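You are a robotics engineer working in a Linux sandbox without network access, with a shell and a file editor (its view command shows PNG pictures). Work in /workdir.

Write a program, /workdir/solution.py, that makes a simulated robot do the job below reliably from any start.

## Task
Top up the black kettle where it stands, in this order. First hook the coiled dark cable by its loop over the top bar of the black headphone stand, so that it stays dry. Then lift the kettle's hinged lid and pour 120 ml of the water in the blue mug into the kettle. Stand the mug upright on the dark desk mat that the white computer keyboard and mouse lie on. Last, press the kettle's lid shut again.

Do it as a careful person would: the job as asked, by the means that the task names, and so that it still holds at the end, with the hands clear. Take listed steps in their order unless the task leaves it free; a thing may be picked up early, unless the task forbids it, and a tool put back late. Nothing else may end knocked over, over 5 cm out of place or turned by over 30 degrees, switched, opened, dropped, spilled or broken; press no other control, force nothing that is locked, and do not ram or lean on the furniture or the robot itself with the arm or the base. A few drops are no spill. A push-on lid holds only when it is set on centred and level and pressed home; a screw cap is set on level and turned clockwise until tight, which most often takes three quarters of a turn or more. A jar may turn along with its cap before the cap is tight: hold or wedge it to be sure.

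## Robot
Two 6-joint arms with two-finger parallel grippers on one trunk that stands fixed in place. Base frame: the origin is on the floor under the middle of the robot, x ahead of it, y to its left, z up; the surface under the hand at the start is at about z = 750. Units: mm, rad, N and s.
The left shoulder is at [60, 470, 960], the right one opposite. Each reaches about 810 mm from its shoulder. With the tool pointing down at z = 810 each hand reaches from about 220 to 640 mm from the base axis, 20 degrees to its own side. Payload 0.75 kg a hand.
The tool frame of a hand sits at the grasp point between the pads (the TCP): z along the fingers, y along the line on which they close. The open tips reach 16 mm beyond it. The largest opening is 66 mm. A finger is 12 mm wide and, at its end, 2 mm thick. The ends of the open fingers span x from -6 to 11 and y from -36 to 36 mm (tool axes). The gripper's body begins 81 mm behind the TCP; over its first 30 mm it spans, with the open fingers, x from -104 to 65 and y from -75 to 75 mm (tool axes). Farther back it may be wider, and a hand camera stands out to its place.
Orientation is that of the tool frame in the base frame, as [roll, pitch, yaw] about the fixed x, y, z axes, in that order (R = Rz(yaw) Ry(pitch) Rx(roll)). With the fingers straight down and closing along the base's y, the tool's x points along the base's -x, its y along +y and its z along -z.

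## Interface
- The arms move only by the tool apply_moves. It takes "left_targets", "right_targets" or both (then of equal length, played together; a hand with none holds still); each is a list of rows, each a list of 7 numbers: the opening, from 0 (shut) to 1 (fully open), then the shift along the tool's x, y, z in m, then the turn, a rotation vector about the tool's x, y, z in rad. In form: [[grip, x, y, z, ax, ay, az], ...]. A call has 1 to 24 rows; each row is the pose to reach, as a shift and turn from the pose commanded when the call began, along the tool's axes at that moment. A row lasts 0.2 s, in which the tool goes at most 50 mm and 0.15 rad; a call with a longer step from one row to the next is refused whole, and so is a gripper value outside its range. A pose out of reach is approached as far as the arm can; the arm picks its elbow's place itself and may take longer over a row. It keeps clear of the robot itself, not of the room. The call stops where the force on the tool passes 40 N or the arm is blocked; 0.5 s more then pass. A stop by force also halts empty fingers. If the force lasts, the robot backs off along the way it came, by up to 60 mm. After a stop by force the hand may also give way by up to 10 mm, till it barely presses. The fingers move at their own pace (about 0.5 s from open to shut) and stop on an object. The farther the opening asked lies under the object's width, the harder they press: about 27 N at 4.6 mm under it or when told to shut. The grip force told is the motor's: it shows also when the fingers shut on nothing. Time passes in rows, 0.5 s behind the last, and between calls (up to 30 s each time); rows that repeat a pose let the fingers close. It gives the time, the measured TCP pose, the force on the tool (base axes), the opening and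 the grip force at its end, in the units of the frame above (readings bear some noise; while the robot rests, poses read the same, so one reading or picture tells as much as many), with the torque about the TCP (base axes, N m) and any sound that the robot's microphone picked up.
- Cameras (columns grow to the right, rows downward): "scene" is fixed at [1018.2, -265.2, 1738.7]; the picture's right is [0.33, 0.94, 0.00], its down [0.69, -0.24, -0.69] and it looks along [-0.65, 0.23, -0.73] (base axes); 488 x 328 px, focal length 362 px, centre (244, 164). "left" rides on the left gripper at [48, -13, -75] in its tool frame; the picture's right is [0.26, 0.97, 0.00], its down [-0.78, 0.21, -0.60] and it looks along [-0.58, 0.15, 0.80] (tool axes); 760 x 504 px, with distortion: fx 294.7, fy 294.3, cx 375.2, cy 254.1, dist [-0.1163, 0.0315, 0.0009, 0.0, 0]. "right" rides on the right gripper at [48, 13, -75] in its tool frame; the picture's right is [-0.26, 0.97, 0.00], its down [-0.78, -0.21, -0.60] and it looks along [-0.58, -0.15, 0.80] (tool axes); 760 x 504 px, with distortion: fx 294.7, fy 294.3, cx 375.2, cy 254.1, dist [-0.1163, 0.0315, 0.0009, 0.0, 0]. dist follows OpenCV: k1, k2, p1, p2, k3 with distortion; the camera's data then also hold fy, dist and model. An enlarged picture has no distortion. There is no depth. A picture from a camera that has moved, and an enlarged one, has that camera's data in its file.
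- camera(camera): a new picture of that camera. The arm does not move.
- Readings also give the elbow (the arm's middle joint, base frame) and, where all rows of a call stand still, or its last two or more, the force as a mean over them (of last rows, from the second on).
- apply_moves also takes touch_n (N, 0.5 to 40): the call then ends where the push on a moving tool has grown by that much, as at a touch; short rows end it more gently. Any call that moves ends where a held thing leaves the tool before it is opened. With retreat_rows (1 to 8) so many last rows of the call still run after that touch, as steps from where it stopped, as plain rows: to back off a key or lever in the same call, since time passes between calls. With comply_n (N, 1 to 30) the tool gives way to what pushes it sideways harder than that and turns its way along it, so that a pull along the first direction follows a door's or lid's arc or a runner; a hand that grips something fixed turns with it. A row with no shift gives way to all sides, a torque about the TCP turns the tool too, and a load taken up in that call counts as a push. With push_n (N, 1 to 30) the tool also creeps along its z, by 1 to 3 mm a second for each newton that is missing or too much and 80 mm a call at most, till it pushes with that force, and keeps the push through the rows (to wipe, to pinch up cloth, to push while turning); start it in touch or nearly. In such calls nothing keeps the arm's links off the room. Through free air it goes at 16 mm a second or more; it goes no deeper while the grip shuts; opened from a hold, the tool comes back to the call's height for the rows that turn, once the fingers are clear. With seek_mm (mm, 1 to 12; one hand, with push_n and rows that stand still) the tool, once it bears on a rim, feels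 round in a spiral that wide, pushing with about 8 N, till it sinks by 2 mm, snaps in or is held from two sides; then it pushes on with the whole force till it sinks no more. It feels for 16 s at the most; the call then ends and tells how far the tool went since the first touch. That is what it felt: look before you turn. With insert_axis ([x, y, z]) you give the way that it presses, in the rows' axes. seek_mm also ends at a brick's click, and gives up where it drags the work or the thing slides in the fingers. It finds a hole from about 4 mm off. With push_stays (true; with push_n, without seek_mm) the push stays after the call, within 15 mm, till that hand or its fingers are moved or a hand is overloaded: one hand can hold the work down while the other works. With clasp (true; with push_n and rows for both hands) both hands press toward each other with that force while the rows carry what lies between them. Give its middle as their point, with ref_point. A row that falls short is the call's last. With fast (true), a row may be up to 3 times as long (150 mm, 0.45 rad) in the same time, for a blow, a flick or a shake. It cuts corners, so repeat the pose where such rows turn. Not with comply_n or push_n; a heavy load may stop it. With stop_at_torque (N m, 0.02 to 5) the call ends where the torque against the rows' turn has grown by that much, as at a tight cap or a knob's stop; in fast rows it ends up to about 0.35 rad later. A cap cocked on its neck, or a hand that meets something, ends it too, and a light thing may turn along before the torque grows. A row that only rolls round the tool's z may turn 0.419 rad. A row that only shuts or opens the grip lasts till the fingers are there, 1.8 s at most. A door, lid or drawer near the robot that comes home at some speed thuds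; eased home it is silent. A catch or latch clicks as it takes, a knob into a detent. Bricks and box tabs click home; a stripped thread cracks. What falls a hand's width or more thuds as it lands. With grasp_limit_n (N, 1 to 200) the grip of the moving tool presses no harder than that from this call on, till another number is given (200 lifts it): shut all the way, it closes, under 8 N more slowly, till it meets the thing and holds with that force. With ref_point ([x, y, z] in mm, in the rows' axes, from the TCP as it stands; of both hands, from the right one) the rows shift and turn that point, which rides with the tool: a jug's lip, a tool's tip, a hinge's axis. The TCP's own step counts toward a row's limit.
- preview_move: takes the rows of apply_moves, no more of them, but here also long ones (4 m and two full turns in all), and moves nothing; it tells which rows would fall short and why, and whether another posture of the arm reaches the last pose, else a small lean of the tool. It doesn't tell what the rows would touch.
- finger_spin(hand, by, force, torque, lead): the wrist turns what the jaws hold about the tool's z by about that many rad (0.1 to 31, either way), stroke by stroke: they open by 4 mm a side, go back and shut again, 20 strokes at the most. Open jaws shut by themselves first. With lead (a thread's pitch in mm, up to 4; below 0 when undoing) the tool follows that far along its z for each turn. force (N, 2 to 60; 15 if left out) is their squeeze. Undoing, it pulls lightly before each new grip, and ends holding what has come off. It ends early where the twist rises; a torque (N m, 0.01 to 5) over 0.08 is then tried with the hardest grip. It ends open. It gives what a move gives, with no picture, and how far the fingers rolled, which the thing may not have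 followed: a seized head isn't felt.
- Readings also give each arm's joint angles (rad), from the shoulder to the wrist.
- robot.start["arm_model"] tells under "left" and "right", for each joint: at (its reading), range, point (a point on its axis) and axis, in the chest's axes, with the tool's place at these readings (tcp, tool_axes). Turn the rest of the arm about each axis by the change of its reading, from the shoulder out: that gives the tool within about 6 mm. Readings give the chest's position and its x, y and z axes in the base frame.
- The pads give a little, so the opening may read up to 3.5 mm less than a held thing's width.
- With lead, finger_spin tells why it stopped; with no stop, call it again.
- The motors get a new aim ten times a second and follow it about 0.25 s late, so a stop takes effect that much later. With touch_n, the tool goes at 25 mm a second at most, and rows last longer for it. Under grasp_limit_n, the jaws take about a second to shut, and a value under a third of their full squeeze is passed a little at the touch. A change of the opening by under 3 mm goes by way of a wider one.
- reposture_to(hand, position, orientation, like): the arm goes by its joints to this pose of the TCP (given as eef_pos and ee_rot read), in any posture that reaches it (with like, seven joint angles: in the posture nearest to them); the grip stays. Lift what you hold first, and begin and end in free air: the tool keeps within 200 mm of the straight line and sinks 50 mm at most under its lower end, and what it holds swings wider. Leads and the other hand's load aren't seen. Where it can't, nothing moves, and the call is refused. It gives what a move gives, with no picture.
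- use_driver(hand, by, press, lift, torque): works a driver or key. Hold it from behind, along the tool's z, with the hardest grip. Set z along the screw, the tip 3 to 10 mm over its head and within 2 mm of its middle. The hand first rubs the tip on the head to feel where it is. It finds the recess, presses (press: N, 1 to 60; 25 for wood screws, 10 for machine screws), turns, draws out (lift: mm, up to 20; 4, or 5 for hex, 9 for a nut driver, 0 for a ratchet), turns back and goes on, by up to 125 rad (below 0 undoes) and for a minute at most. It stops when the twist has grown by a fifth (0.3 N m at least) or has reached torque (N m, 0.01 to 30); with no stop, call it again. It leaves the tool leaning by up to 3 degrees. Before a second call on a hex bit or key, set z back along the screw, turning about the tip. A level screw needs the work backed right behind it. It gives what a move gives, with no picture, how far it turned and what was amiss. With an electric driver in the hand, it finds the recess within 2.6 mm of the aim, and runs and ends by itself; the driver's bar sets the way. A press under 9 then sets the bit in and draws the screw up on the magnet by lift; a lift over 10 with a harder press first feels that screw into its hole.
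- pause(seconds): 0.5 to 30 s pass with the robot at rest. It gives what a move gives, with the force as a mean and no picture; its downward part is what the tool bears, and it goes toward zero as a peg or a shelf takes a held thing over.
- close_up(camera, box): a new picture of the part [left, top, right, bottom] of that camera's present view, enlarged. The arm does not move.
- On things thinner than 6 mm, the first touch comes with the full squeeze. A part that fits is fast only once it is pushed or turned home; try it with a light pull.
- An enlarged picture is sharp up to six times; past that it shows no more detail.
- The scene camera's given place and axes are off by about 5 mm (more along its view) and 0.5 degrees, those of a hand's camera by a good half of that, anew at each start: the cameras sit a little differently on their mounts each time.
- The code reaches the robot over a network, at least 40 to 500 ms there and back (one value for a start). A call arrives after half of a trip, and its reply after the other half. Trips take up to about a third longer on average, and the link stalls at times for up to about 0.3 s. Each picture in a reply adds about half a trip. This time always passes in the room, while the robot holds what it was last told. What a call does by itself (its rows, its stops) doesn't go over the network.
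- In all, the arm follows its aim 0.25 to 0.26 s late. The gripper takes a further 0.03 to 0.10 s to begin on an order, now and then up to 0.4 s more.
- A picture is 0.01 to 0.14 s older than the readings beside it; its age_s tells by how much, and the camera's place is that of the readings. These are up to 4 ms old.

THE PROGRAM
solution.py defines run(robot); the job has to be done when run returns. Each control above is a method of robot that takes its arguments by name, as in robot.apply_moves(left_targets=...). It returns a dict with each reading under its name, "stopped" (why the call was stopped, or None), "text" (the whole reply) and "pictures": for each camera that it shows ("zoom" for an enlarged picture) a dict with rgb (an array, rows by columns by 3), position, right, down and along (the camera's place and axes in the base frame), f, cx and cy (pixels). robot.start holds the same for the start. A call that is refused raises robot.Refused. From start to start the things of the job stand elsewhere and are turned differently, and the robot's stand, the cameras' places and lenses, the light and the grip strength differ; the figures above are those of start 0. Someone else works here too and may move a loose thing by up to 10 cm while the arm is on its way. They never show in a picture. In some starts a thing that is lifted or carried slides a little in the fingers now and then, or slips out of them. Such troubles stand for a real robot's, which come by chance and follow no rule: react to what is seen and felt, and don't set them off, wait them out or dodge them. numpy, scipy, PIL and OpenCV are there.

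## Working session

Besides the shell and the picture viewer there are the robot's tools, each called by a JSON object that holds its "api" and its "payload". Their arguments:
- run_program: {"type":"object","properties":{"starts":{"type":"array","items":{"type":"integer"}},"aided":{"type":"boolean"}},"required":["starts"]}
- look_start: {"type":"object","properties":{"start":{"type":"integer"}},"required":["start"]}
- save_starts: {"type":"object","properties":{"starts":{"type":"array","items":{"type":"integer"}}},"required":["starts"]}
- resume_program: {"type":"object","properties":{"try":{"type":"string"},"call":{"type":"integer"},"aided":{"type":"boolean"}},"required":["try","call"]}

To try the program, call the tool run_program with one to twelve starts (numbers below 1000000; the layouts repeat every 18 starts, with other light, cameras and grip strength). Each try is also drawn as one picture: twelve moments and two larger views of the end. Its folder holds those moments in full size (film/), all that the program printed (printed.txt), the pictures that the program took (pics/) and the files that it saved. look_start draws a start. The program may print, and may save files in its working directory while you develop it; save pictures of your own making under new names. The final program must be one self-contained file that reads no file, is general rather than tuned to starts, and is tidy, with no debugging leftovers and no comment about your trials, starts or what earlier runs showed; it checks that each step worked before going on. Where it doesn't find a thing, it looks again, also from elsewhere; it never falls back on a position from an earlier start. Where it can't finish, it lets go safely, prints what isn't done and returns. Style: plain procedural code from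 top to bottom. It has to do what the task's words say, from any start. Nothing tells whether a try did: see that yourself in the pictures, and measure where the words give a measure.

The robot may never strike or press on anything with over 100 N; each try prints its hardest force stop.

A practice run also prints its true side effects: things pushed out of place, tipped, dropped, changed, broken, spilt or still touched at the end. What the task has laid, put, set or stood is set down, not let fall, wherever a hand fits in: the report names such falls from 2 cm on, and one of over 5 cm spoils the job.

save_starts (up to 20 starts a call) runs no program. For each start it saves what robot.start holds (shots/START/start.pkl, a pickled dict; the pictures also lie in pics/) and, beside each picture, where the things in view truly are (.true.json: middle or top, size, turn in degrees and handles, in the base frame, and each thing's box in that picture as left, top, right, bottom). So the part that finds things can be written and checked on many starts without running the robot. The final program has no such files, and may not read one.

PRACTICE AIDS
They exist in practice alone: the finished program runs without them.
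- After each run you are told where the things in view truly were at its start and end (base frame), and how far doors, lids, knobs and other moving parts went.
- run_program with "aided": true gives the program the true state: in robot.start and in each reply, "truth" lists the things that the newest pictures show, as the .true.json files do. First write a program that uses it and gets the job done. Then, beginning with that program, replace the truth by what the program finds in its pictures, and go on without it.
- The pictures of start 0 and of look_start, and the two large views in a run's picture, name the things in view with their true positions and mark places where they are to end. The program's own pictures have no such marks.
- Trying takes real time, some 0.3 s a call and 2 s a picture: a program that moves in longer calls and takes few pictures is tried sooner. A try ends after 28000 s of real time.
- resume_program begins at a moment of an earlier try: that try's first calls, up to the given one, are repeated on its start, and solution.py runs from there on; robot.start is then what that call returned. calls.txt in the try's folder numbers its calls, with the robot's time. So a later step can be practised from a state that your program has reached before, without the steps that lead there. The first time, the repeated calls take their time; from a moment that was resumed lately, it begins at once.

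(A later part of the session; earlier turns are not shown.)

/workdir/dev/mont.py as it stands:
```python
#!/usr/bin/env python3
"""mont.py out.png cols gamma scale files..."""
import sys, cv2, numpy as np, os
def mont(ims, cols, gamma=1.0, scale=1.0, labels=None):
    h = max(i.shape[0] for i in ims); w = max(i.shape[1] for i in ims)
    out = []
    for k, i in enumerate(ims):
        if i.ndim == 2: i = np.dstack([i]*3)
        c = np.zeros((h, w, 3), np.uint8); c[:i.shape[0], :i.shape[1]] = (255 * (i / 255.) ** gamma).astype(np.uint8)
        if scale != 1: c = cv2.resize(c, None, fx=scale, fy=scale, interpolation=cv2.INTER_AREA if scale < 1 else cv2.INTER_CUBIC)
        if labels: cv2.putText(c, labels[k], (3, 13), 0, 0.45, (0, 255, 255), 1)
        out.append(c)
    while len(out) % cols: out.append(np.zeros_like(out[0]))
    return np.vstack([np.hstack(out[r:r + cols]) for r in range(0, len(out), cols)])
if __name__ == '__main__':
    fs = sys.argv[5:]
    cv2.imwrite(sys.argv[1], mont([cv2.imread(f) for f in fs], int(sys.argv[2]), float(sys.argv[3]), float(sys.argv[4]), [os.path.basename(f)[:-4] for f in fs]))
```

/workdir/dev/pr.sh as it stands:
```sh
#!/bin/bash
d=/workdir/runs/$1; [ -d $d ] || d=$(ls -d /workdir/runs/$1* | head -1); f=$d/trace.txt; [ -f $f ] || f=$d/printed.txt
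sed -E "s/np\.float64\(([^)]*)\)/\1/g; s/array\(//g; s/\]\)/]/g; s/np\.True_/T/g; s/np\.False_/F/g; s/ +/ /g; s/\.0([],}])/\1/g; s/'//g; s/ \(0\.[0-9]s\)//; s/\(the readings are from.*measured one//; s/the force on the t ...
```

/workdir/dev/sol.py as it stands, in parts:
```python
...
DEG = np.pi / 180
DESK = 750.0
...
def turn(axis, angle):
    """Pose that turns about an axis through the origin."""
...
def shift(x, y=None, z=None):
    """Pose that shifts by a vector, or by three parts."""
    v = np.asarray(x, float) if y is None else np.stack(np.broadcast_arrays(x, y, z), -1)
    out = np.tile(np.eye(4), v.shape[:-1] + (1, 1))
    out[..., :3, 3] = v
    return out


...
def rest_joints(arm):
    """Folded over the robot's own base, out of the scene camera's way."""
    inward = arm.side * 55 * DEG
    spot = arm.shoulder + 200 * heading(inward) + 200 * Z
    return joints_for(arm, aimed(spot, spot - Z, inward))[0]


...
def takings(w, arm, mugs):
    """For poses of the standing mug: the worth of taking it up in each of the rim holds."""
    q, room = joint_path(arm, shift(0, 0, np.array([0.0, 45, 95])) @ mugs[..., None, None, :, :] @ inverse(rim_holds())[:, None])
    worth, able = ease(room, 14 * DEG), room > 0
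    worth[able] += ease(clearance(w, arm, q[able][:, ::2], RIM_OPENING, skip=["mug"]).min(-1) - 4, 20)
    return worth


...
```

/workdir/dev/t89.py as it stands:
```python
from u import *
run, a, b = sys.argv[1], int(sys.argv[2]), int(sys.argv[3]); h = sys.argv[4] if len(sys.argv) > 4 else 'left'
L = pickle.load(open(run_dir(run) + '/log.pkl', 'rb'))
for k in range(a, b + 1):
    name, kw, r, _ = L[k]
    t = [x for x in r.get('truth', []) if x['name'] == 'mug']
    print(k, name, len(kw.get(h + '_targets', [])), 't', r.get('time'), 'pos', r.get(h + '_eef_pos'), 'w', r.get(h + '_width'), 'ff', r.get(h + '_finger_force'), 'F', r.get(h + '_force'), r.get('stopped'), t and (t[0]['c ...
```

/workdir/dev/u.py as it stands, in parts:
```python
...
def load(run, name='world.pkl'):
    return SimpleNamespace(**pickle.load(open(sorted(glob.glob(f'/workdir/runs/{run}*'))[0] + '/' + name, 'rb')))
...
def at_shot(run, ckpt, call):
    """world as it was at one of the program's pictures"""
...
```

```bash
cd /workdir/dev; ./pr.sh 037_start72 | grep -v -E "fit_mug|refit|watch" | sed -n '/== top_up/,$p' | cut -c1-190 | tail -90
```

```text
 [169] grip 0 right -> 7.5
 [170] glide 4 right -> ([-2.38 -2.25 -9.61] F [-0.8 -2.4 -13.2] w 7.4)
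 [172] seat_mug right -> (True 1 [7. 36. -10.] [0.46 0.  -0.89] w 7.4 bend 71 F 13 {[274 -98 805] -156 t1})
 [173] glide 8 right -> ([0.49 0.63 -2.61] F [0.3 2.4 -12.1] w 7.3)
 [175] seat_mug right -> (True 0.6 [7. 36. -10.] [0.46 0.01 -0.89] w 7.3 bend 69 F 12 {[275 -96 843] -157 t1})
CHECKPOINT take_mug call 175
 [175] settings right -> (-1.19 [290. 60. -40.])
 [181] travel 18 right -> True (1.9s)
 [183] seat_mug right -> (True 1.9 [7. 37. -11.] [0.44 0.03 -0.9 ] w 7.3 bend 71 F 6 {[300 48 860] -38 t2})
 [184] glide 8 right -> ([-1.65 0.34 0.22] F [1.7 1.7 2.2] w 7.3)
 [186] seat_mug right -> (True 0.3 [7. 37. -11.] [0.44 0.04 -0.9 ] w 7.3 bend 74 F 3 {[298 46 812] -41 t0})
 [187] glide 2.5 right -> ([-0.18 2.5  7.22] F [-0.6 -0.1 10.2] w 7.3)
 [188] grip 44.0 right -> 44.3
 [189] glide 8 right -> ([0.83 1.82 0.62] F [0.1 -0.4 -8.7] w 44.3)
CHECKPOINT set_mug call 189
 [190] travel 45 right -> True
 [191] confirm mug -> (True 0.6 [289.4 63.6 -38.8 ] 750.8 {[299 49 797] -41 t0})
 [192] water_level -> 22.5
 [192] gauge right -> 60.9
 [192] settings right -> (-inf [0. 0. 0.])
 [192] settings left -> (-0 [650.2 408.9 -160. ])
 [192] settings left -> (-0 [650.2 408.9 -160. ])
 [192] settings right -> (-1.07 [320. 90. -60.])
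 [192] settings left -> (-0 [650.2 408.9 -160. ])
 [192] settings right -> (-1.07 [320. 90. -60.])
 [193] travel right -> True
 [194] confirm mug -> (True 0.56 [288.7 64.5 -38.8 ] 751.5 {[299 49 797] -41 t0})
 [195] glide 10 right -> ([0.45 1.14 2.87] F [3.5 4.2 5.5] w 44.3)
 [196] confirm mug -> (True 0.56 [288.5 64.1 -38.8 ] 751.1 {[299 49 797] -41 t0})
 [197] glide 10 right -> ([-0.79 0.51 -0.41] F [1.9 3.1 6.1] w 44.3)
 [198] grip 0 right -> 8.1
 [199] glide 4 right -> ([-2.75 -2.96 -13.8] F [-0.1 1 -13.8] w 7.5)
 [201] seat_mug right -> (True 3.2 [6. 37. -10.] [0.44 0.02 -0.9 ] w 7.5 bend 69 F 14 {[296 51 799] -36 t3})
 [202] glide 8 right -> ([-1.47 -0.54 -4.09] F [-1.1 -1.7 -13.3] w 7.5)
 [204] seat_mug right -> (True 1 [6. 37. -10.] [0.43 0.02 -0.9 ] w 7.5 bend 68 F 13 {[297 50 836] -36 t1})
CHECKPOINT take_mug call 204
 [204] settings right -> (-1.21 [320. 90. -60.])
 [205] travel 18 right -> True
 [207] seat_mug right -> (True 0.4 [6. 37. -10.] [0.43 0.03 -0.9 ] w 7.5 bend 56 F 26 {[326 72 865] -61 t0})
 [208] glide 8 right -> ([-0.23 0.78 3.73] F [2.6 4.4 2.8] w 7.5)
 [210] seat_mug right -> (True 0.7 [6. 37. -10.] [0.43 0.03 -0.9 ] w 7.5 bend 60 F 6 {[325 73 816] -60 t1})
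 [211] glide 2.5 right -> ([-0.82 0.57 7.15] F [-2.7 -6.7 9.3] w 7.4)
 [212] grip 44.0 right -> 43.3
 [213] glide 8 right -> ([-0.67 1.22 -0.81] F [-0.2 -0.7 -9] w 43.3)
CHECKPOINT set_mug call 213
 [214] travel 45 right -> True
 [215] confirm mug -> (True 0.57 [319.2 91.6 -56.3 ] 751.1 {[325 73 797] -60 t0})
 [216] water_level -> 22.2
 [216] gauge right -> 60.0
 [216] settings right -> (-inf [0. 0. 0.])
 [216] settings left -> (-0 [650.2 408.9 -160. ])
 [216] settings left -> (-0 [650.2 408.9 -160. ])
 [216] settings right -> (-2.24 [265. 150. 20.])
 [216] settings left -> (-0 [650.2 408.9 -160. ])
 [216] settings right -> (-2.24 [265. 150. 20.])
 [217] travel right -> True
 [218] confirm mug -> (True 0.56 [318.9 92.1 -56.3 ] 751.5 {[325 73 797] -60 t0})
 [219] glide 10 right -> ([0.7  0.08 2.66] F [3.5 4.7 5.8] w 43.3)
 [220] confirm mug -> (True 0.57 [319.1 91.9 -56.2] 751.3 {[325 73 797] -60 t0})
 [221] glide 10 right -> ([-1.41 0.36 -0.65] F [0.5 0.8 5] w 43.3)
 [222] grip 0 right -> 8.1
 [223] glide 4 right -> ([-2.53 -3.68 -15.9] F [-1.2 -2.5 -12.5] w 8.0)
 [225] seat_mug right -> (True 2 [6. 37. -11.] [0.44 0.01 -0.9 ] w 8 bend 59 F 13 {[323 73 798] -55 t2})
 [226] glide 8 right -> ([-0.94 0.72 -2.83] F [7.9 13.6 -9.9] w 8.0)
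 [228] seat_mug right -> (True 0.9 [6. 37. -11.] [0.43 0.02 -0.9 ] w 8 bend 57 F 19 {[323 74 835] -55 t0})
CHECKPOINT take_mug call 228
 [228] settings right -> (-inf [242. 150. -40.])
 [230] seat_mug right -> (True 0.9 [6. 37. -11.] [0.43 0.02 -0.9 ] w 8 bend 57 F 19 {[323 74 836] -55 t0})
 [230] settings right -> (-inf [242. 150. -40.])
 [232] seat_mug right -> (True 0.8 [6. 37. -11.] [0.43 0.02 -0.9 ] w 8 bend 57 F 19 {[323 75 836] -55 t0})
 [232] settings right -> (-inf [242. 150. -40.])
 [234] seat_mug right -> (True 0.9 [6. 37. -11.] [0.43 0.02 -0.9 ] w 8 bend 57 F 19 {[323 75 836] -55 t0})
 [234] settings right -> (-inf [242. 150. -40.])
 [236] seat_mug right -> (True 0.9 [6. 37. -11.] [0.43 0.02 -0.9 ] w 8 bend 57 F 19 {[323 75 836] -55 t0})
Traceback (most recent call last):
 File "solution.py" line 2086 in run
 print(== step); globals()[step](w)
 ~~~~~~~~~~~~~~~^^^
 File "solution.py" line 1952 in mug_to_mat
 move_mug(w arm toward_mat(w arm))
 ~~~~~~~~^^^^^^^^^^^^^^^^^^^^^^^^^^^^
 File "solution.py" line 1924 in move_mug
 set_mug(w arm places)
 ~~~~~~~^^^^^^^^^^^^^^^^
 File "solution.py" line 2066 in g
 r = f(w *a); checkpoint(w name); return r
 File "solution.py" line 1837 in set_mug
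 raise RuntimeError("there is no way to set the mug down")
RuntimeError: there is no way to set the mug down
CHECKPOINT fail call 236
```

```bash
cd /workdir/dev; ./pr.sh 037_start73 | grep -v -E "fit_mug|refit|watch" | sed -n '/== top_up/,/== mug_to/p' | cut -c1-190
```

```text
== top_up
 [78] travel 45 left -> True
 [79] confirm mug -> (True 0.55 [386.2 203.6 34.0] 751.7 {[399 215 797] 38 t0})
 [80] water_level -> 54.5
 [80] gauge left -> 179.2 (1.0s)
 [80] settings right -> (-0.59 [571.1 -117.8  40. ])
 [80] pourings 150 left -> (-0.85 [192.  95.5 30. ]) (2.7s)
 [80] settings left -> (-0 [606.5 511.5 160. ])
 [80] settings left -> (-1.71 [290. 60. 60.])
 [80] settings left -> (-0 [605.8  481.5 -100. ])
 [80] pourings 150 right -> (-0.43 [232.  -140.4 105. ]) (6.6s)
 [80] settings right -> (-0.59 [571.1 -117.8  40. ])
 [80] settings left -> (-1.94 [290. -30. -140.])
 [81] travel 45 left -> True
 [82] fit_kettle -> (True 0.65 [418.1 -92.7 -88.8] 83.3 {[420 -143 1006] now: 81.7})
 [84] travel left -> True
 [85] confirm mug -> (True 0.63 [386.0 200.7 38.0] 751.7 {[399 215 797] 38 t0})
 [86] glide 10 left -> ([0.59 1.08 1.26] F [3.5 -0.1 5.4] w 44.1)
 [87] confirm mug -> (True 0.58 [386.2 200.5 38.2] 751.8 {[399 215 797] 38 t0})
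 [88] glide 10 left -> ([0.25 -0.4  -0.04] F [4.5 -1.1 5.4] w 44.1)
 [89] grip 0 left -> 7.5
 [90] glide 4 left -> ([-1.12 0.39 -8.4 ] F [-1.6 -0.2 -13.7] w 7.2)
 [92] seat_mug left -> (True 0.8 [6. 35. -11.] [0.45 0.02 -0.89] w 7.2 bend 85 F 14 {[397 213 808] 43 t1})
 [93] glide 8 left -> ([-1.78 0.37 -0.76] F [0.5 0.6 -13.8] w 7.2)
 [95] seat_mug left -> (True 0.3 [6. 35. -11.] [0.45 0.02 -0.89] w 7.2 bend 83 F 14 {[396 214 847] 43 t0})
CHECKPOINT take_mug call 95
 [95] pourings 400 left -> (-0.51 [192.  78.9 55. ])
 STOP call 100 stopped in row 14 (left hand): the held thing left the tool; the commanded pose is now the measured one
 [102] seat_mug left -> (False 23.5 [6. 35. -11.] [0.45 0.02 -0.89] w 0 bend 68 F 6 {[356 206 797] -132 t0})
 [103] grip 44.0 left -> 44.5
 [104] glide 8 left -> ([-0.61 0.99 5.57] F [1 -0.8 -7.8] w 44.5)
 [106] search mug -> ([368.4 216.0 -132.7] 0.6 {[356 206 797] -132 t0})
 [106] over_kettle left -> False
CHECKPOINT pour call 106
 [107] travel 45 left -> True
 [108] confirm mug -> (True 0.56 [370.1 218.1 -132.8 ] 753.1 {[356 206 797] -132 t0})
 [109] water_level -> 52.0
 [109] gauge left -> 170.0
 [109] settings right -> (-0.59 [571.1 -117.8  40. ])
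 [109] pourings 150 left -> (-0.66 [184.  83.5 30. ]) (1.7s)
 [109] settings left -> (-0 [605.8  481.5 180. ])
 [109] settings left -> (-1.32 [320. 120. 60.])
 [109] settings left -> (-0 [605.8  481.5 -100. ])
 [109] pourings 150 right -> (-0.58 [224.  -108.4 80. ]) (4.7s)
 [109] settings right -> (-0.59 [571.1 -117.8  40. ])
 [109] settings left -> (-2.25 [265. -90. -100.])
 [110] travel 45 left -> True
 [111] fit_kettle -> (True 0.62 [418.4 -91.7 -88.5] 83.1 {[420 -143 1006] now: 81.7})
 [112] travel left -> True
 [113] confirm mug -> (True 0.61 [368.5  219.3 -131.7] 752.1 {[356 206 797] -132 t0})
 [114] glide 10 left -> ([0.14 -1.09 0.5 ] F [0.7 -2.5 5] w 44.5)
 [115] confirm mug -> (True 0.56 [368.5 219.3 -131.1 ] 751.4 {[356 206 797] -132 t0})
 [116] glide 10 left -> ([-0.13 0.61 -0.31] F [1.1 -1.7 4.6] w 44.5)
 [117] grip 0 left -> 7.1
 [118] glide 4 left -> ([-1.08 -0.09 -5.22] F [-0.3 1.1 -14.4] w 7.1)
 [120] seat_mug left -> (True 2.2 [6. 35. -11.] [0.46 0.03 -0.89] w 7.1 bend 90 F 14 {[357 209 809] -126 t2})
 [121] glide 8 left -> ([-0.49 -0.52 -2.36] F [1.8 -1.4 -13.1] w 7.1)
 [123] seat_mug left -> (True 0.7 [6. 35. -11.] [0.46 0.03 -0.89] w 7.1 bend 90 F 13 {[359 209 847] -126 t0})
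CHECKPOINT take_mug call 123
 [123] pourings 400 left -> (-0.5 [192.  87.6 30. ])
 [127] seat_mug left -> (True 26 [6. 34. -11.] [0.43 0.02 -0.9 ] w 6.9 bend 67 F 12 {[409 107 946] 151 t27})
 [128] fit_kettle -> (True 0.66 [420.6 -91.3 -90.4] 81.9 {[420 -143 1006] now: 81.7})
 [128] pourings 400 left -> (-0.85 [192.  67.9 55. ])
 [132] seat_mug left -> (True 41.9 [6. 35. -10.] [0.42 0.01 -0.91] w 6.8 bend 57 F 21 {[471 -5 995] 110 t43})
 [133] fit_kettle -> (True 0.62 [422.0 -93.1 -92.3 ] 81.7 {[420 -143 1006] now: 81.7})
 [133] over_kettle left -> True (1.7s)
 [133] sweep_to_keep 170.0 114.6 0.7330382858376184 -> 65.0
 [134] glide 5 left -> ([0.17 1.8  -1.81] F [2 -0.4 -0.3] w 6.8)
 [136] pourings 400 left -> (-0.73 [192.  76.8 55. ])
 [139] seat_mug left -> (True 41.7 [6. 35. -10.] [0.42 0.01 -0.91] w 6.8 bend 56 F 13 {[470 -6 991] 110 t42})
 [140] fit_kettle -> (True 0.62 [422.1 -92.9 -92.2 ] 81.9 {[420 -143 1006] now: 81.7})
 [140] over_kettle left -> True
 [140] sweep_to_keep 113.6 59.2 0.7330382858376184 -> 76.4
 [141] glide 5 left -> ([1.59 -0.04 -2.45] F [2.3 -2.1 -11.9] w 6.8)
CHECKPOINT pour call 143
 [143] settings left -> (-0.45 [579.9 242.0 120. ])
 [150] travel 18 left -> True (1.0s)
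 [152] seat_mug left -> (True 0.7 [6. 35. -10.] [0.41 0.02 -0.91] w 6.8 bend 65 F 23 {[570 263 853] 117 t1})
 [153] glide 8 left -> ([1.28 -0.63 5.57] F [2 -1.6 2] w 6.8)
 [155] seat_mug left -> (True 0.6 [6. 35. -10.] [0.41 0.02 -0.91] w 6.8 bend 65 F 3 {[573 261 818] 115 t1})
 [156] glide 2.5 left -> ([1.5  0.11 9.15] F [-7.3 2.5 9.3] w 6.8)
 [157] grip 44.0 left -> 43.7
 [158] glide 8 left -> ([1.08 -0.87 1.75] F [-1.8 -0.4 -8.7] w 43.7)
CHECKPOINT set_mug call 158
 [159] travel 45 left -> True
 [160] confirm mug -> (True 0.67 [582.5  239.0 115.8] 756.9 {[572 259 800] 115 t0})
 [161] water_level -> 21.2
 [161] gauge left -> 56.3
poured 123 ml
CHECKPOINT top_up call 161
== mug_to_mat
```

```bash
cd /workdir/dev; cat > t99.py <<'E'
from u import *
def rows_of(kw): return kw.get('left_targets') or kw.get('right_targets')
tot = {}
for d in sorted(glob.glob('/workdir/runs/02[3-9]*') + glob.glob('/workdir/runs/03*')):
    if not os.path.exists(d + '/log.pkl'): continue
    L = pickle.load(open(d + '/log.pkl', 'rb'))
    for h in ('left', 'right'):
        held = None; prev = None
        for i, (name, kw, r, pics) in enumerate(L):
            wd = r.get(h + '_width')
            if wd is None: continue
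            p = np.array(r[h + '_eef_pos']); rows = kw.get(h + '_targets')
            if held is None and rows and rows[-1][0] == 0 and 2.5 < wd < 18 and prev is not None and prev[1] > 20:
                held = dict(i=i, t=r['time'], p=p, way=0, F=r[h + '_finger_force'], kind='mug' if p[2] > 800 else 'cable', w=wd, moving=0)
            elif held:
                held['way'] += np.linalg.norm(p - prev[0]); held['moving'] += 0.2 * len(rows or [])
                if rows and rows[-1][0] > 0:
                    tot.setdefault(held['kind'], []).append((d, 0, held['way'])); held = None
                elif wd < 2.5:
                    R = np.array(rows) if rows else None
                    step = np.linalg.norm(np.diff(np.vstack([np.zeros(3), R[:, 1:4]]), axis=0), axis=1).max() * 1000 if rows else 0
                    print(os.path.basename(d), held['kind'], f"call {i} F{held['F']:.0f} w{held['w']} before {prev[1]} dt {r['time'] - held['t']:.0f} way {held['way']:.0f} rise {p[2] - held['p'][2]:.0f} step {step:.0f} rows {len(rows or [])}", (r['stopped'] or '')[:18])
                    tot.setdefault(held['kind'], []).append((d, 1, held['way'])); held = None
            prev = p, wd
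for k, v in tot.items(): print(k, len(v), sum(x[1] for x in v), 'way', sum(x[2] for x in v))
E
python t99.py
```

```text
023_start11 cable call 47 F27 w12.6 before 12.6 dt 3 way 62 rise 62 step 12 rows 10 stopped in row 10 
025_start25 mug call 318 F33 w7.2 before 6.5 dt 10 way 160 rise 96 step 15 rows 15 stopped in row 13 
026_start18 mug call 125 F33 w6.9 before 5.7 dt 12 way 153 rise 132 step 19 rows 19 stopped in row 12 
026_start23 cable call 50 F27 w11.9 before 11.9 dt 2 way 63 rise 63 step 12 rows 10 stopped in row 10 
031_start6 mug call 132 F20 w7.2 before 6.0 dt 6 way 50 rise 50 step 6 rows 11 stopped in row 10 
031_start6 mug call 152 F19 w7.2 before 7.1 dt 16 way 279 rise 209 step 14 rows 18 
031_start6 cable call 49 F20 w12.1 before 12.1 dt 3 way 69 rise 69 step 15 rows 10 
031_start8 mug call 105 F33 w7.4 before 5.4 dt 5 way 51 rise 51 step 7 rows 8 
034_start6 mug call 109 F13 w7.5 before 7.0 dt 7 way 55 rise 55 step 7 rows 9 stopped in row 9 (
034_start9 mug call 97 F16 w8.3 before 6.9 dt 8 way 57 rise 56 step 7 rows 9 stopped in row 9 (
035_start25 mug call 166 F13 w5.4 before 5.4 dt 7 way 58 rise 57 step 7 rows 8 stopped in row 8 (
035_start6 mug call 246 F20 w5.6 before 5.6 dt 10 way 133 rise 133 step 11 rows 19 stopped in row 11 
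035_start8 mug call 61 F34 w6.2 before 6.4 dt 9 way 123 rise 123 step 10 rows 20 stopped in row 13 
035_start9 mug call 193 F14 w6.8 before 5.7 dt 6 way 58 rise 58 step 8 rows 8 stopped in row 8 (
035_start9 mug call 264 F30 w5.4 before 5.4 dt 6 way 57 rise 57 step 7 rows 9 
037_start73 mug call 100 F25 w7.5 before 7.2 dt 27 way 172 rise 103 step 9 rows 18 stopped in row 14 
cable 50 3 way 30093.51151350649
mug 209 13 way 100520.04639486052
```

```bash
cd /workdir/dev; python t89.py 037_start73 95 102 left | cut -c1-250; ls /workdir/runs/037_start73/film; cat /workdir/runs/037_start73/calls.txt | sed -n 96,104p | cut -c1-200
```

```text
95 close_up 0 t None pos None w None ff None F None None ([396.0, 214.0, 847.0], 0)
96 apply_moves 18 t 268.5 pos [398.1, 190.0, 871.3] w 7.2 ff 25.1 F [-16.1, 8.3, -4.3] None ([402.0, 217.0, 835.0], 4)
97 apply_moves 18 t 272.8 pos [375.3, 187.9, 872.8] w 7.2 ff 25.1 F [-14.4, 10.6, -4.5] None ([395.0, 203.0, 834.0], 9)
98 apply_moves 18 t 277.0 pos [358.1, 194.3, 881.7] w 7.2 ff 25.5 F [8.5, -8.6, -7.7] None ([379.0, 191.0, 840.0], 13)
99 apply_moves 18 t 281.3 pos [361.8, 196.0, 897.9] w 7.2 ff 25.0 F [14.2, -18.1, -8.0] None ([373.0, 182.0, 853.0], 19)
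100 apply_moves 18 t 284.7 pos [382.5, 178.5, 933.8] w 0.0 ff 18.4 F [-7.8, 14.8, -1.0] stopped in row 14 (left hand): the held thing left the tool; the commanded pose is now the measured one ([356.0, 206.0, 797.0], 0)
101 reposture_to 0 t 285.5 pos [382.3, 178.6, 934.0] w 0.0 ff 18.2 F [1.2, -0.1, -6.3] None ([356.0, 206.0, 797.0], 0)
102 camera 0 t None pos None w None ff None F None None ([356.0, 206.0, 797.0], 0)
00_0s.png
01_18s.png
02_47s.png
03_66s.png
04_88s.png
05_144s.png
06_185s.png
07_242s.png
08_288s.png
09_349s.png
10_436s.png
11_487s.png
96 268.5 s apply_moves
97 272.8 s apply_moves
98 277.0 s apply_moves
99 281.3 s apply_moves
100 284.7 s apply_moves
101 285.5 s reposture_to
102 285.6 s camera
103 287.6 s apply_moves
104 291.0 s apply_moves
```

```bash
cd /workdir/dev; cat > t100.py <<'E'
from u import *
w, v = at_shot('037_start72', 'fail', 192)
w.things['mug'] = shift(289.4, 63.6, DESK) @ turn(Z, -38.8 * DEG)
print('right arm as it was', takings(w, w.arms['left'], w.things['mug']).max())
w.arms['right'].motors = rest_joints(w.arms['right'])
print('right arm at rest', takings(w, w.arms['left'], w.things['mug']).max())
E
python t100.py; ./pr.sh 037_start72 | grep -v -E "fit_mug|refit|watch|travel|glide|confirm|grip" | sed -n '/== top_up/,/\[169\]/p' | cut -c1-170; for s in 74 75 76 77 78 79 80; do echo "-- $s"; ./pr.sh 037_start$s | grep -E "STOP|SOUND|search|False|out of reach|gauge" | grep -v -E "^ \[[1-4]?[0-9]\] search|refit|fit_mug" | cut -c1-170; done
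```

```text
right arm as it was -inf
right arm at rest -0.0
== top_up
 [91] water_level -> 55.0
 [91] gauge left -> 181.1
 [91] settings right -> (-inf [0. 0. 0.])
 [91] pourings 150 left -> (-inf [80.  -91.5 30. ]) (1.0s)
 [91] settings left -> (-0 [650.2 408.9 -160. ])
 [91] settings left -> (-inf [0. 0. 0.])
 [91] settings left -> (-0 [650.2 408.9 -160. ])
 [91] pourings 150 right -> (-0.49 [176.  -83.5 80. ]) (6.3s)
 [91] settings right -> (-0.8 [290. 30. 120.])
 [91] settings left -> (-1.89 [265. 30. -120.])
 [91] settings left -> (-1.89 [265. 30. -120.])
 [100] seat_mug left -> (True 2.2 [5. -35. -10.] [0.46 -0.02 -0.89] w 6.8 bend 96 F 15 {[368 232 810] -118 t2})
 [103] seat_mug left -> (True 0.7 [5. -35. -10.] [0.46 -0.03 -0.89] w 6.8 bend 96 F 14 {[369 232 848] -117 t0})
CHECKPOINT take_mug call 103
 [103] settings left -> (-2.19 [265. 30. -120.])
 [107] seat_mug left -> (True 0.7 [5. -35. -11.] [0.45 -0.03 -0.89] w 6.8 bend 81 F 18 {[249 12 857] -124 t0})
 [110] seat_mug left -> (True 0.3 [5. -35. -10.] [0.45 -0.03 -0.89] w 6.8 bend 83 F 3 {[250 12 812] -125 t1})
CHECKPOINT set_mug call 113
 [116] fit_kettle -> (True 0.59 [437.6  -67.5 103.6] 80.6 {[420 -19 1006] now: 82})
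 [126] seat_mug right -> (True 4.4 [6. -33. -10.] [0.39 -0.02 -0.92] w 6.1 bend 86 F 16 {[253 11 798] -131 t6})
 [129] seat_mug right -> (True 1.4 [6. -33. -10.] [0.36 -0.02 -0.93] w 5.6 bend 81 F 15 {[252 9 835] -132 t2})
CHECKPOINT take_mug call 129
 [129] pourings 400 right -> (-0.62 [168.  -49.8 55. ])
 [133] seat_mug right -> (True 25.7 [7. -33. -10.] [0.37 -0.02 -0.93] w 5.5 bend 72 F 24 {[430 -161 1080] -142 t26})
 [134] fit_kettle -> (True 0.68 [441.8 -67.4  105.8] 82.4 {[420 -19 1006] now: 82})
 [134] pourings 400 right -> (-0.57 [168.  -50.3 55. ])
 [137] seat_mug right -> (True 41 [7. -33. -11.] [0.36 -0.  -0.93] w 5.7 bend 86 F 4 {[474 -142 997] -124 t41})
 [138] fit_kettle -> (True 0.67 [442.1 -66.9 106.4] 82 {[420 -19 1006] now: 82})
 [138] over_kettle right -> True (6.1s)
 [138] sweep_to_keep 181.1 121.1 0.7330382858376184 -> 63.8
 [142] pourings 400 right -> (-0.74 [168.  -63.1 55. ])
 [145] seat_mug right -> (True 40.6 [8. -33. -11.] [0.36 0.02 -0.93] w 5.5 bend 86 F 15 {[477 -145 991] -125 t40})
 [146] fit_kettle -> (True 0.67 [441.9 -67.3 106.1] 82 {[420 -20 1006] now: 81.9})
 [146] over_kettle right -> True (1.1s)
 [146] sweep_to_keep 125.2 61.1 0.7330382858376184 -> 76.2
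CHECKPOINT pour call 149
 [149] settings right -> (-1.15 [290. -90. -160.])
 [153] seat_mug right -> (True 0.9 [8. -33. -10.] [0.37 0.04 -0.93] w 5.4 bend 100 F 15 {[270 -95 857] -159 t1})
 [156] seat_mug right -> (True 3.2 [8. -34. -9.] [0.42 0.04 -0.91] w 5.4 bend 102 F 5 {[269 -95 814] -160 t1})
CHECKPOINT set_mug call 160
 [163] water_level -> 22.5
 [163] gauge right -> 60.9
poured 120 ml
CHECKPOINT top_up call 163
== mug_to_mat
 [163] settings right -> (-inf [0. 0. 0.])
 [163] settings left -> (-0 [650.2 408.9 -160. ])
 [163] settings left -> (-0 [650.2 408.9 -160. ])
 [163] settings right -> (-0.8 [290. 60. 120.])
 [163] settings left -> (-0 [650.2 408.9 -160. ])
 [163] settings right -> (-0.8 [290. 60. 120.])
 [172] seat_mug right -> (True 1 [7. 36. -10.] [0.46 0.  -0.89] w 7.4 bend 71 F 13 {[274 -98 805] -156 t1})
 [175] seat_mug right -> (True 0.6 [7. 36. -10.] [0.46 0.01 -0.89] w 7.3 bend 69 F 12 {[275 -96 843] -157 t1})
CHECKPOINT take_mug call 175
 [175] settings right -> (-1.19 [290. 60. -40.])
 [183] seat_mug right -> (True 1.9 [7. 37. -11.] [0.44 0.03 -0.9 ] w 7.3 bend 71 F 6 {[300 48 860] -38 t2})
 [186] seat_mug right -> (True 0.3 [7. 37. -11.] [0.44 0.04 -0.9 ] w 7.3 bend 74 F 3 {[298 46 812] -41 t0})
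CHECKPOINT set_mug call 189
 [192] water_level -> 22.5
 [192] gauge right -> 60.9
 [192] settings right -> (-inf [0. 0. 0.])
 [192] settings left -> (-0 [650.2 408.9 -160. ])
 [192] settings left -> (-0 [650.2 408.9 -160. ])
 [192] settings right -> (-1.07 [320. 90. -60.])
 [192] settings left -> (-0 [650.2 408.9 -160. ])
 [192] settings right -> (-1.07 [320. 90. -60.])
 [201] seat_mug right -> (True 3.2 [6. 37. -10.] [0.44 0.02 -0.9 ] w 7.5 bend 69 F 14 {[296 51 799] -36 t3})
 [204] seat_mug right -> (True 1 [6. 37. -10.] [0.43 0.02 -0.9 ] w 7.5 bend 68 F 13 {[297 50 836] -36 t1})
CHECKPOINT take_mug call 204
 [204] settings right -> (-1.21 [320. 90. -60.])
 [207] seat_mug right -> (True 0.4 [6. 37. -10.] [0.43 0.03 -0.9 ] w 7.5 bend 56 F 26 {[326 72 865] -61 t0})
 [210] seat_mug right -> (True 0.7 [6. 37. -10.] [0.43 0.03 -0.9 ] w 7.5 bend 60 F 6 {[325 73 816] -60 t1})
CHECKPOINT set_mug call 213
 [216] water_level -> 22.2
 [216] gauge right -> 60.0
 [216] settings right -> (-inf [0. 0. 0.])
 [216] settings left -> (-0 [650.2 408.9 -160. ])
 [216] settings left -> (-0 [650.2 408.9 -160. ])
 [216] settings right -> (-2.24 [265. 150. 20.])
 [216] settings left -> (-0 [650.2 408.9 -160. ])
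 [216] settings right -> (-2.24 [265. 150. 20.])
 [225] seat_mug right -> (True 2 [6. 37. -11.] [0.44 0.01 -0.9 ] w 8 bend 59 F 13 {[323 73 798] -55 t2})
 [228] seat_mug right -> (True 0.9 [6. 37. -11.] [0.43 0.02 -0.9 ] w 8 bend 57 F 19 {[323 74 835] -55 t0})
CHECKPOINT take_mug call 228
 [228] settings right -> (-inf [242. 150. -40.])
 [230] seat_mug right -> (True 0.9 [6. 37. -11.] [0.43 0.02 -0.9 ] w 8 bend 57 F 19 {[323 74 836] -55 t0})
 [230] settings right -> (-inf [242. 150. -40.])
 [232] seat_mug right -> (True 0.8 [6. 37. -11.] [0.43 0.02 -0.9 ] w 8 bend 57 F 19 {[323 75 836] -55 t0})
 [232] settings right -> (-inf [242. 150. -40.])
 [234] seat_mug right -> (True 0.9 [6. 37. -11.] [0.43 0.02 -0.9 ] w 8 bend 57 F 19 {[323 75 836] -55 t0})
 [234] settings right -> (-inf [242. 150. -40.])
 [236] seat_mug right -> (True 0.9 [6. 37. -11.] [0.43 0.02 -0.9 ] w 8 bend 57 F 19 {[323 75 836] -55 t0})
Traceback (most recent call last):
 File "solution.py" line 2086 in run
 print(== step); globals()[step](w)
 ~~~~~~~~~~~~~~~^^^
 File "solution.py" line 1952 in mug_to_mat
 move_mug(w arm toward_mat(w arm))
 ~~~~~~~~^^^^^^^^^^^^^^^^^^^^^^^^^^^^
 File "solution.py" line 1924 in move_mug
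 set_mug(w arm places)
 ~~~~~~~^^^^^^^^^^^^^^^^
 File "solution.py" line 2066 in g
 r = f(w *a); checkpoint(w name); return r
 File "solution.py" line 1837 in set_mug
 raise RuntimeError("there is no way to set the mug down")
RuntimeError: there is no way to set the mug down
CHECKPOINT fail call 236
-- 74
 STOP call 47 stopped in row 1 (right hand): force at 40 N 
 [52] search cable -> ([317.5 -386.5 93.4] 0.73 {[325 -367 757] 95 t0})
 [74] swings 0.0 1.3962634015954636 left -> (-inf False)
 [94] gauge left -> 181.1 (1.0s)
 [140] gauge left -> 60.0
 [140] swings 1.4636057325405676 0.0 left -> (-inf False)
 SOUND call 151 heard: click
-- 75
 [62] swings 0.0 1.3962634015954636 left -> (-inf False)
 [82] gauge left -> 181.1 (1.0s)
 [134] gauge left -> 57.2
 [134] swings 1.231148763058976 0.0 left -> (-inf False)
 SOUND call 146 heard: click
-- 76
 [62] swings 0.0 1.3962634015954636 left -> (-inf False)
 [84] gauge left -> 181.1
 [139] gauge left -> 61.9
 [139] swings 1.4330714784581935 0.0 left -> (-inf False)
 SOUND call 153 heard: click
-- 77
 [84] gauge left -> 181.1 (1.0s)
 [138] gauge left -> 60.9
 SOUND call 151 heard: click
-- 78
 [88] gauge left -> 181.1 (1.0s)
 [141] gauge left -> 75.7
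 [187] gauge left -> 61.9
 SOUND call 200 heard: click
-- 79
 [48] confirm cable -> (False 0.12 [323.2 -199.6 -51.9] 750 {[369 -269 757] -48 t0})
 [51] search cable -> ([353.2  -257.8 -47.1] 0.62 {[369 -269 757] -48 t0})
 [54] search cable -> ([353.9 -255.1 -48.4] 0.71 {[369 -269 757] -48 t0})
 [98] gauge left -> 178.3
 [158] gauge left -> 59.1
 SOUND call 168 heard: click
-- 80
 [65] swings 0.0 1.3962634015954636 left -> (-inf False)
 [85] gauge left -> 182.0
 [133] gauge left -> 59.1
 [133] swings 1.4135998527257676 0.0 left -> (-inf False)
 SOUND call 144 heard: click
```

```bash
cd /workdir/dev; ./pr.sh 037_start74 | grep -v -E "fit_mug|watch" | sed -n '/== hang_cable/,/== open_lid/p' | cut -c1-170 | head -24; python t89.py 037_start74 42 50 right | cut -c1-200; ./pr.sh 037_start78 | grep -v -E "fit_mug|refit|watch|travel|confirm|grip|settings" | sed -n '/== top_up/,/== mug_to/p' | cut -c1-170;  ./pr.sh 037_start75 | grep -E "fit_kettle|swings|grip" | cut -c1-150
```

```text
== hang_cable
 [41] plan_cable right -> [0.65 -0.17 -0.74] (12.6s)
 [42] travel right -> True
 [43] refit cable -> (right True [0.64 0.83 0.03])
 [43] confirm cable -> (True 0.64 [320.2 -379.5 88.5] 750.6 {[328 -362 757] 87 t0})
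 [44] glide 10 right -> ([0.6  0.78 -0.42] F [-10 1.9 6.9] w 37.9)
 [45] refit cable -> (right True [0.54 1.88 0. ])
 [45] confirm cable -> (True 0.54 [320.0 -380.4 88.6] 748.9 {[328 -362 757] 87 t0})
 [46] glide 10 right -> ([0.82 -1.98 2.28] F [-9.4 0.2 17.4] w 39.1)
 STOP call 47 stopped in row 1 (right hand): force at 40 N 
 [48] grip 0 right -> 23.6
 [49] grip 38.0 right -> 37.6
 [50] glide 12 right -> ([0.24 -0.86 -1.07] F [-1.4 1.4 -11.9] w 37.6)
 [52] search cable -> ([317.5 -386.5 93.4] 0.73 {[325 -367 757] 95 t0})
 [52] plan_cable right -> [0.65 -0.17 -0.74] (11.2s)
 [53] travel right -> True
 [54] refit cable -> (right True [0.61 1.88 0.01])
 [54] confirm cable -> (True 0.61 [317.7 -388.3 93.9] 750.1 {[325 -367 757] 95 t0})
 [55] glide 10 right -> ([-1.38 0.84 -0.45] F [-9.2 2.1 7.4] w 37.6)
 [56] refit cable -> (right True [0.57 1.22 0. ])
 [56] confirm cable -> (True 0.57 [317.9  -389.5 94.2] 750 {[325 -367 757] 95 t0})
 [57] glide 10 right -> ([-0.69 -0.04 1.26] F [-10.8 3.2 13.2] w 37.7)
 [58] grip 0 right -> 11.4
 [59] glide 12 right -> ([-0.43 -0.64 -0.98] F [-1.7 2.2 -12] w 11.4)
42 apply_moves 18 t 124.3 pos [347.4, -400.6, 841.2] w 37.9 ff 0.0 F [3.1, 0.0, 6.0] None ([363.0, 172.0, 797.0], 0)
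43 camera 0 t None pos None w None ff None F None None ([363.0, 172.0, 797.0], 0)
44 apply_moves 8 t 126.7 pos [349.8, -398.4, 792.6] w 37.9 ff 0.0 F [-10.0, 1.9, 6.9] None ([363.0, 172.0, 797.0], 0)
45 camera 0 t None pos None w None ff None F None None ([363.0, 172.0, 797.0], 0)
46 apply_moves 6 t 128.7 pos [349.0, -401.9, 764.3] w 39.1 ff 2.3 F [-9.4, 0.2, 17.4] None ([363.0, 172.0, 797.0], 0)
47 apply_moves 3 t 129.4 pos [349.2, -401.2, 764.3] w 23.4 ff 0.0 F [3.3, -1.5, -1.8] stopped in row 1 (right hand): the force on the tool passed its limit at 40 N (the readings are from after the sto
48 reposture_to 0 t 130.2 pos [349.0, -401.2, 764.3] w 23.6 ff 0.1 F [2.9, -0.6, -0.7] None ([363.0, 172.0, 797.0], 0)
49 apply_moves 3 t 131.6 pos [350.2, -402.3, 764.7] w 37.6 ff 0.0 F [1.8, -0.9, -0.1] None ([363.0, 172.0, 797.0], 0)
50 apply_moves 10 t 134.2 pos [352.3, -403.2, 834.5] w 37.6 ff 0.1 F [-1.4, 1.4, -11.9] None ([363.0, 172.0, 797.0], 0)
== top_up
 [88] water_level -> 55.0
 [88] gauge left -> 181.1 (1.0s)
 [88] pourings 150 left -> (-0.4 [128.  67.5 80. ]) (7.5s)
 [88] pourings 150 right -> (-1.08 [240.  116.4 105. ]) (5.5s)
 [90] fit_kettle -> (True 0.48 [382.2 9.97 -166.9] 82.8 {[323 -1 1006] now: 82})
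 [94] glide 10 left -> ([0.09 0.77 -0.12] F [1.4 0.7 6.3] w 44.1)
 [96] glide 10 left -> ([0.  0.81 -0.1 ] F [1.6 0.2 5.9] w 44.1)
 [98] glide 4 left -> ([-0.45 1.59 -2.42] F [0.6 -0.2 -15.8] w 7.3)
 [100] seat_mug left -> (True 1.8 [6. 35. -9.] [0.46 0.03 -0.89] w 7.3 bend 112 F 16 {[343 403 812] 95 t2})
 [101] glide 8 left -> ([-0.06 -2.4  -0.87] F [0.3 -1.1 -16.4] w 7.3)
 [103] seat_mug left -> (True 0.2 [6. 35. -9.] [0.45 0.03 -0.89] w 7.3 bend 108 F 16 {[342 401 853] 95 t1})
CHECKPOINT take_mug call 103
 [103] pourings 400 left -> (-0.28 [136.  69.8 80. ])
 [107] seat_mug left -> (True 26.5 [7. 35. -8.] [0.39 0.03 -0.92] w 6.4 bend 73 F 19 {[416 147 993] 71 t26})
 [108] fit_kettle -> (True 0.65 [382.7 5.38 -169.8] 82.6 {[323 -1 1006] now: 82})
 [108] pourings 400 left -> (-0.58 [136.  67.1 80. ])
 [112] seat_mug left -> (True 41.3 [7. 35. -8.] [0.39 0.01 -0.92] w 6.4 bend 57 F 16 {[435 5 1010] 61 t41})
 [113] fit_kettle -> (True 0.62 [382.5 4.91 -170.8 ] 82.7 {[323 -1 1006] now: 82})
 [113] over_kettle left -> True (2.3s)
 [113] sweep_to_keep 181.1 121.1 0.7330382858376184 -> 63.8
 [114] glide 5 left -> ([1.  -1.56 -11.1] F [19.6 -17 -0.8] w 6.4)
 [116] pourings 400 left -> (-0.63 [136.  70.2 80. ])
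 [119] seat_mug left -> (True 40.6 [9. 35. -9.] [0.33 -0.04 -0.94] w 5.4 bend 59 F 24 {[431 3 1016] 63 t40})
 [120] fit_kettle -> (True 0.62 [382.2 4.83 -170.8] 82.6 {[323 -1 1006] now: 81.9})
 [120] pourings 400 left -> (-0.55 [128.  68.2 80. ])
 [123] seat_mug left -> (True 42 [9. 35. -7.] [0.33 -0.04 -0.94] w 5.3 bend 57 F 24 {[428 -4 1012] 53 t42})
 [124] fit_kettle -> (True 0.61 [382.2 4.86 -171.9] 83.2 {[323 -1 1006] now: 81.9})
 [124] over_kettle left -> True (2.0s)
 [124] sweep_to_keep 132.9 61.1 0.7330382858376184 -> 76.3
 [125] glide 5 left -> ([1.15 0.79 -7.26] F [18.9 -17.1 0.5] w 5.3)
CHECKPOINT pour call 127
 [132] seat_mug left -> (True 4 [9. 35. -7.] [0.27 -0.03 -0.96] w 5.3 bend 66 F 4 {[563 309 860] 164 t4})
 [133] glide 8 left -> ([1.76 -1.31 4.3 ] F [-16.4 3.7 -1.4] w 5.3)
 [135] seat_mug left -> (True 0.5 [8. 35. -7.] [0.26 -0.03 -0.96] w 5.3 bend 65 F 17 {[561 311 817] 163 t1})
 [136] glide 2.5 left -> ([1.98 1.14 8.76] F [6.3 0.2 12.1] w 5.4)
 [138] glide 8 left -> ([0.7  0.38 0.6 ] F [1.3 0.4 -8.8] w 44.2)
CHECKPOINT set_mug call 138
 [141] water_level -> 26.5
 [141] gauge left -> 75.7
 [141] pourings 150 left -> (-0.4 [128.  67.5 80. ]) (6.3s)
 [141] pourings 150 right -> (-1.17 [240.  116.4 105. ]) (4.8s)
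 [143] fit_kettle -> (True 0.6 [383.2 10.9 -167.8] 82.3 {[323 -1 1006] now: 81.9})
 [148] glide 10 left -> ([-1.81 0.21 -0.7 ] F [2.1 -2.1 5.1] w 44.2)
 [150] glide 10 left -> ([-1.07 -0.3  -0.78] F [2 -1.8 5.6] w 44.2)
 [152] glide 4 left -> ([-3.21 1.86 -11.1] F [2.1 -1.4 -12.7] w 7.1)
 [154] seat_mug left -> (True 3.1 [6. 34. -11.] [0.43 0.02 -0.9 ] w 7.1 bend 78 F 13 {[557 314 807] 169 t3})
 [155] glide 8 left -> ([-0.56 2.28 -4.33] F [1.1 -0.6 -13.4] w 7.1)
 [157] seat_mug left -> (True 0.9 [6. 34. -11.] [0.43 0.03 -0.9 ] w 7.1 bend 77 F 13 {[557 314 843] 169 t1})
CHECKPOINT take_mug call 157
 [157] pourings 400 left -> (-0.35 [136.  126.1 80. ])
 [162] seat_mug left -> (True 22.1 [6. 35. -8.] [0.37 0.03 -0.93] w 6.9 bend 51 F 17 {[542 216 890] -81 t22})
 [163] fit_kettle -> (True 0.65 [383.4  7.99 -171.0] 82.5 {[323 -1 1006] now: 81.9})
 [163] pourings 400 left -> (-0.68 [128.  116.5 80. ])
 [170] seat_mug left -> (True 41.3 [6. 34. -10.] [0.38 0.02 -0.92] w 6.8 bend 60 F 21 {[435 -11 1024] 21 t42})
 [171] fit_kettle -> (True 0.59 [382.6 5.84 -172.3] 81.6 {[323 -1 1006] now: 81.9})
 [171] over_kettle left -> True (2.5s)
 [171] sweep_to_keep 75.7 61.1 0.7330382858376184 -> 78.9
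 [172] glide 5 left -> ([-0.28 -1.17 2.39] F [-9.5 8.2 -4.2] w 6.8)
CHECKPOINT pour call 174
 [178] seat_mug left -> (True 4.8 [6. 36. -8.] [0.29 0.03 -0.96] w 5.7 bend 62 F 2 {[572 258 850] 101 t5})
 [179] glide 8 left -> ([0.5  -0.4  1.27] F [-19.9 4.5 -2.7] w 5.7)
 [181] seat_mug left -> (True 0.3 [6. 36. -8.] [0.29 0.03 -0.96] w 5.7 bend 57 F 21 {[573 264 814] 98 t0})
 [182] glide 2.5 left -> ([1.48 1.23 9.5 ] F [7.9 0.2 15.1] w 5.7)
 [184] glide 8 left -> ([0.26 0.22 -0.34] F [0.6 -0.3 -9.1] w 43.9)
CHECKPOINT set_mug call 184
 [187] water_level -> 22.7
 [187] gauge left -> 61.9
poured 119 ml
CHECKPOINT top_up call 187
== mug_to_mat
 [49] grip 0 right -> 11.2
 [58] grip 22.0 right -> 22.4
 [62] swings 0.0 1.3962634015954636 left -> (-inf False)
 [62] swings 0.0 1.3962634015954636 right -> (-1.03 [270. 48. 63.])
 [69] grip 0 right -> 22.6
 [74] grip 48.0 right -> 48.2
 [77] fit_kettle -> (True 0.63 [376.7 -28.4 1.72] 73.4 {[425 -23 1005] now: 74.6})
 [84] fit_kettle -> (True 0.62 [374.4 -23.3 0.92] 70.5 {[425 -23 1005] now: 74.6})
 [90] grip 0 left -> 6.6
 [100] fit_kettle -> (True 0.6 [375.2 -24.1 -2.23] 75.2 {[425 -23 1005] now: 74.6})
 [105] fit_kettle -> (True 0.6 [380.3 -28.2  0.5 ] 73.1 {[425 -23 1005] now: 74.6})
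 [109] fit_kettle -> (True 0.63 [378.2 -27.7 -0.81] 75.8 {[425 -23 1005] now: 74.6})
 [116] fit_kettle -> (True 0.59 [380.2 -28.0 0.58] 72.9 {[425 -23 1005] now: 74.6})
 [130] grip 44.0 left -> 44.1
 [134] swings 1.231148763058976 0.0 left -> (-inf False)
 [134] swings 1.231148763058976 0.0 right -> (-1.12 [255. 60. 30.])
 [147] grip 0 right -> 0.1
 [148] grip 48.0 right -> 48.0
 [152] fit_kettle -> (True 0.66 [375.4 -26.7 0.45] -1.7 {[383 -22 949] now: -0})
```

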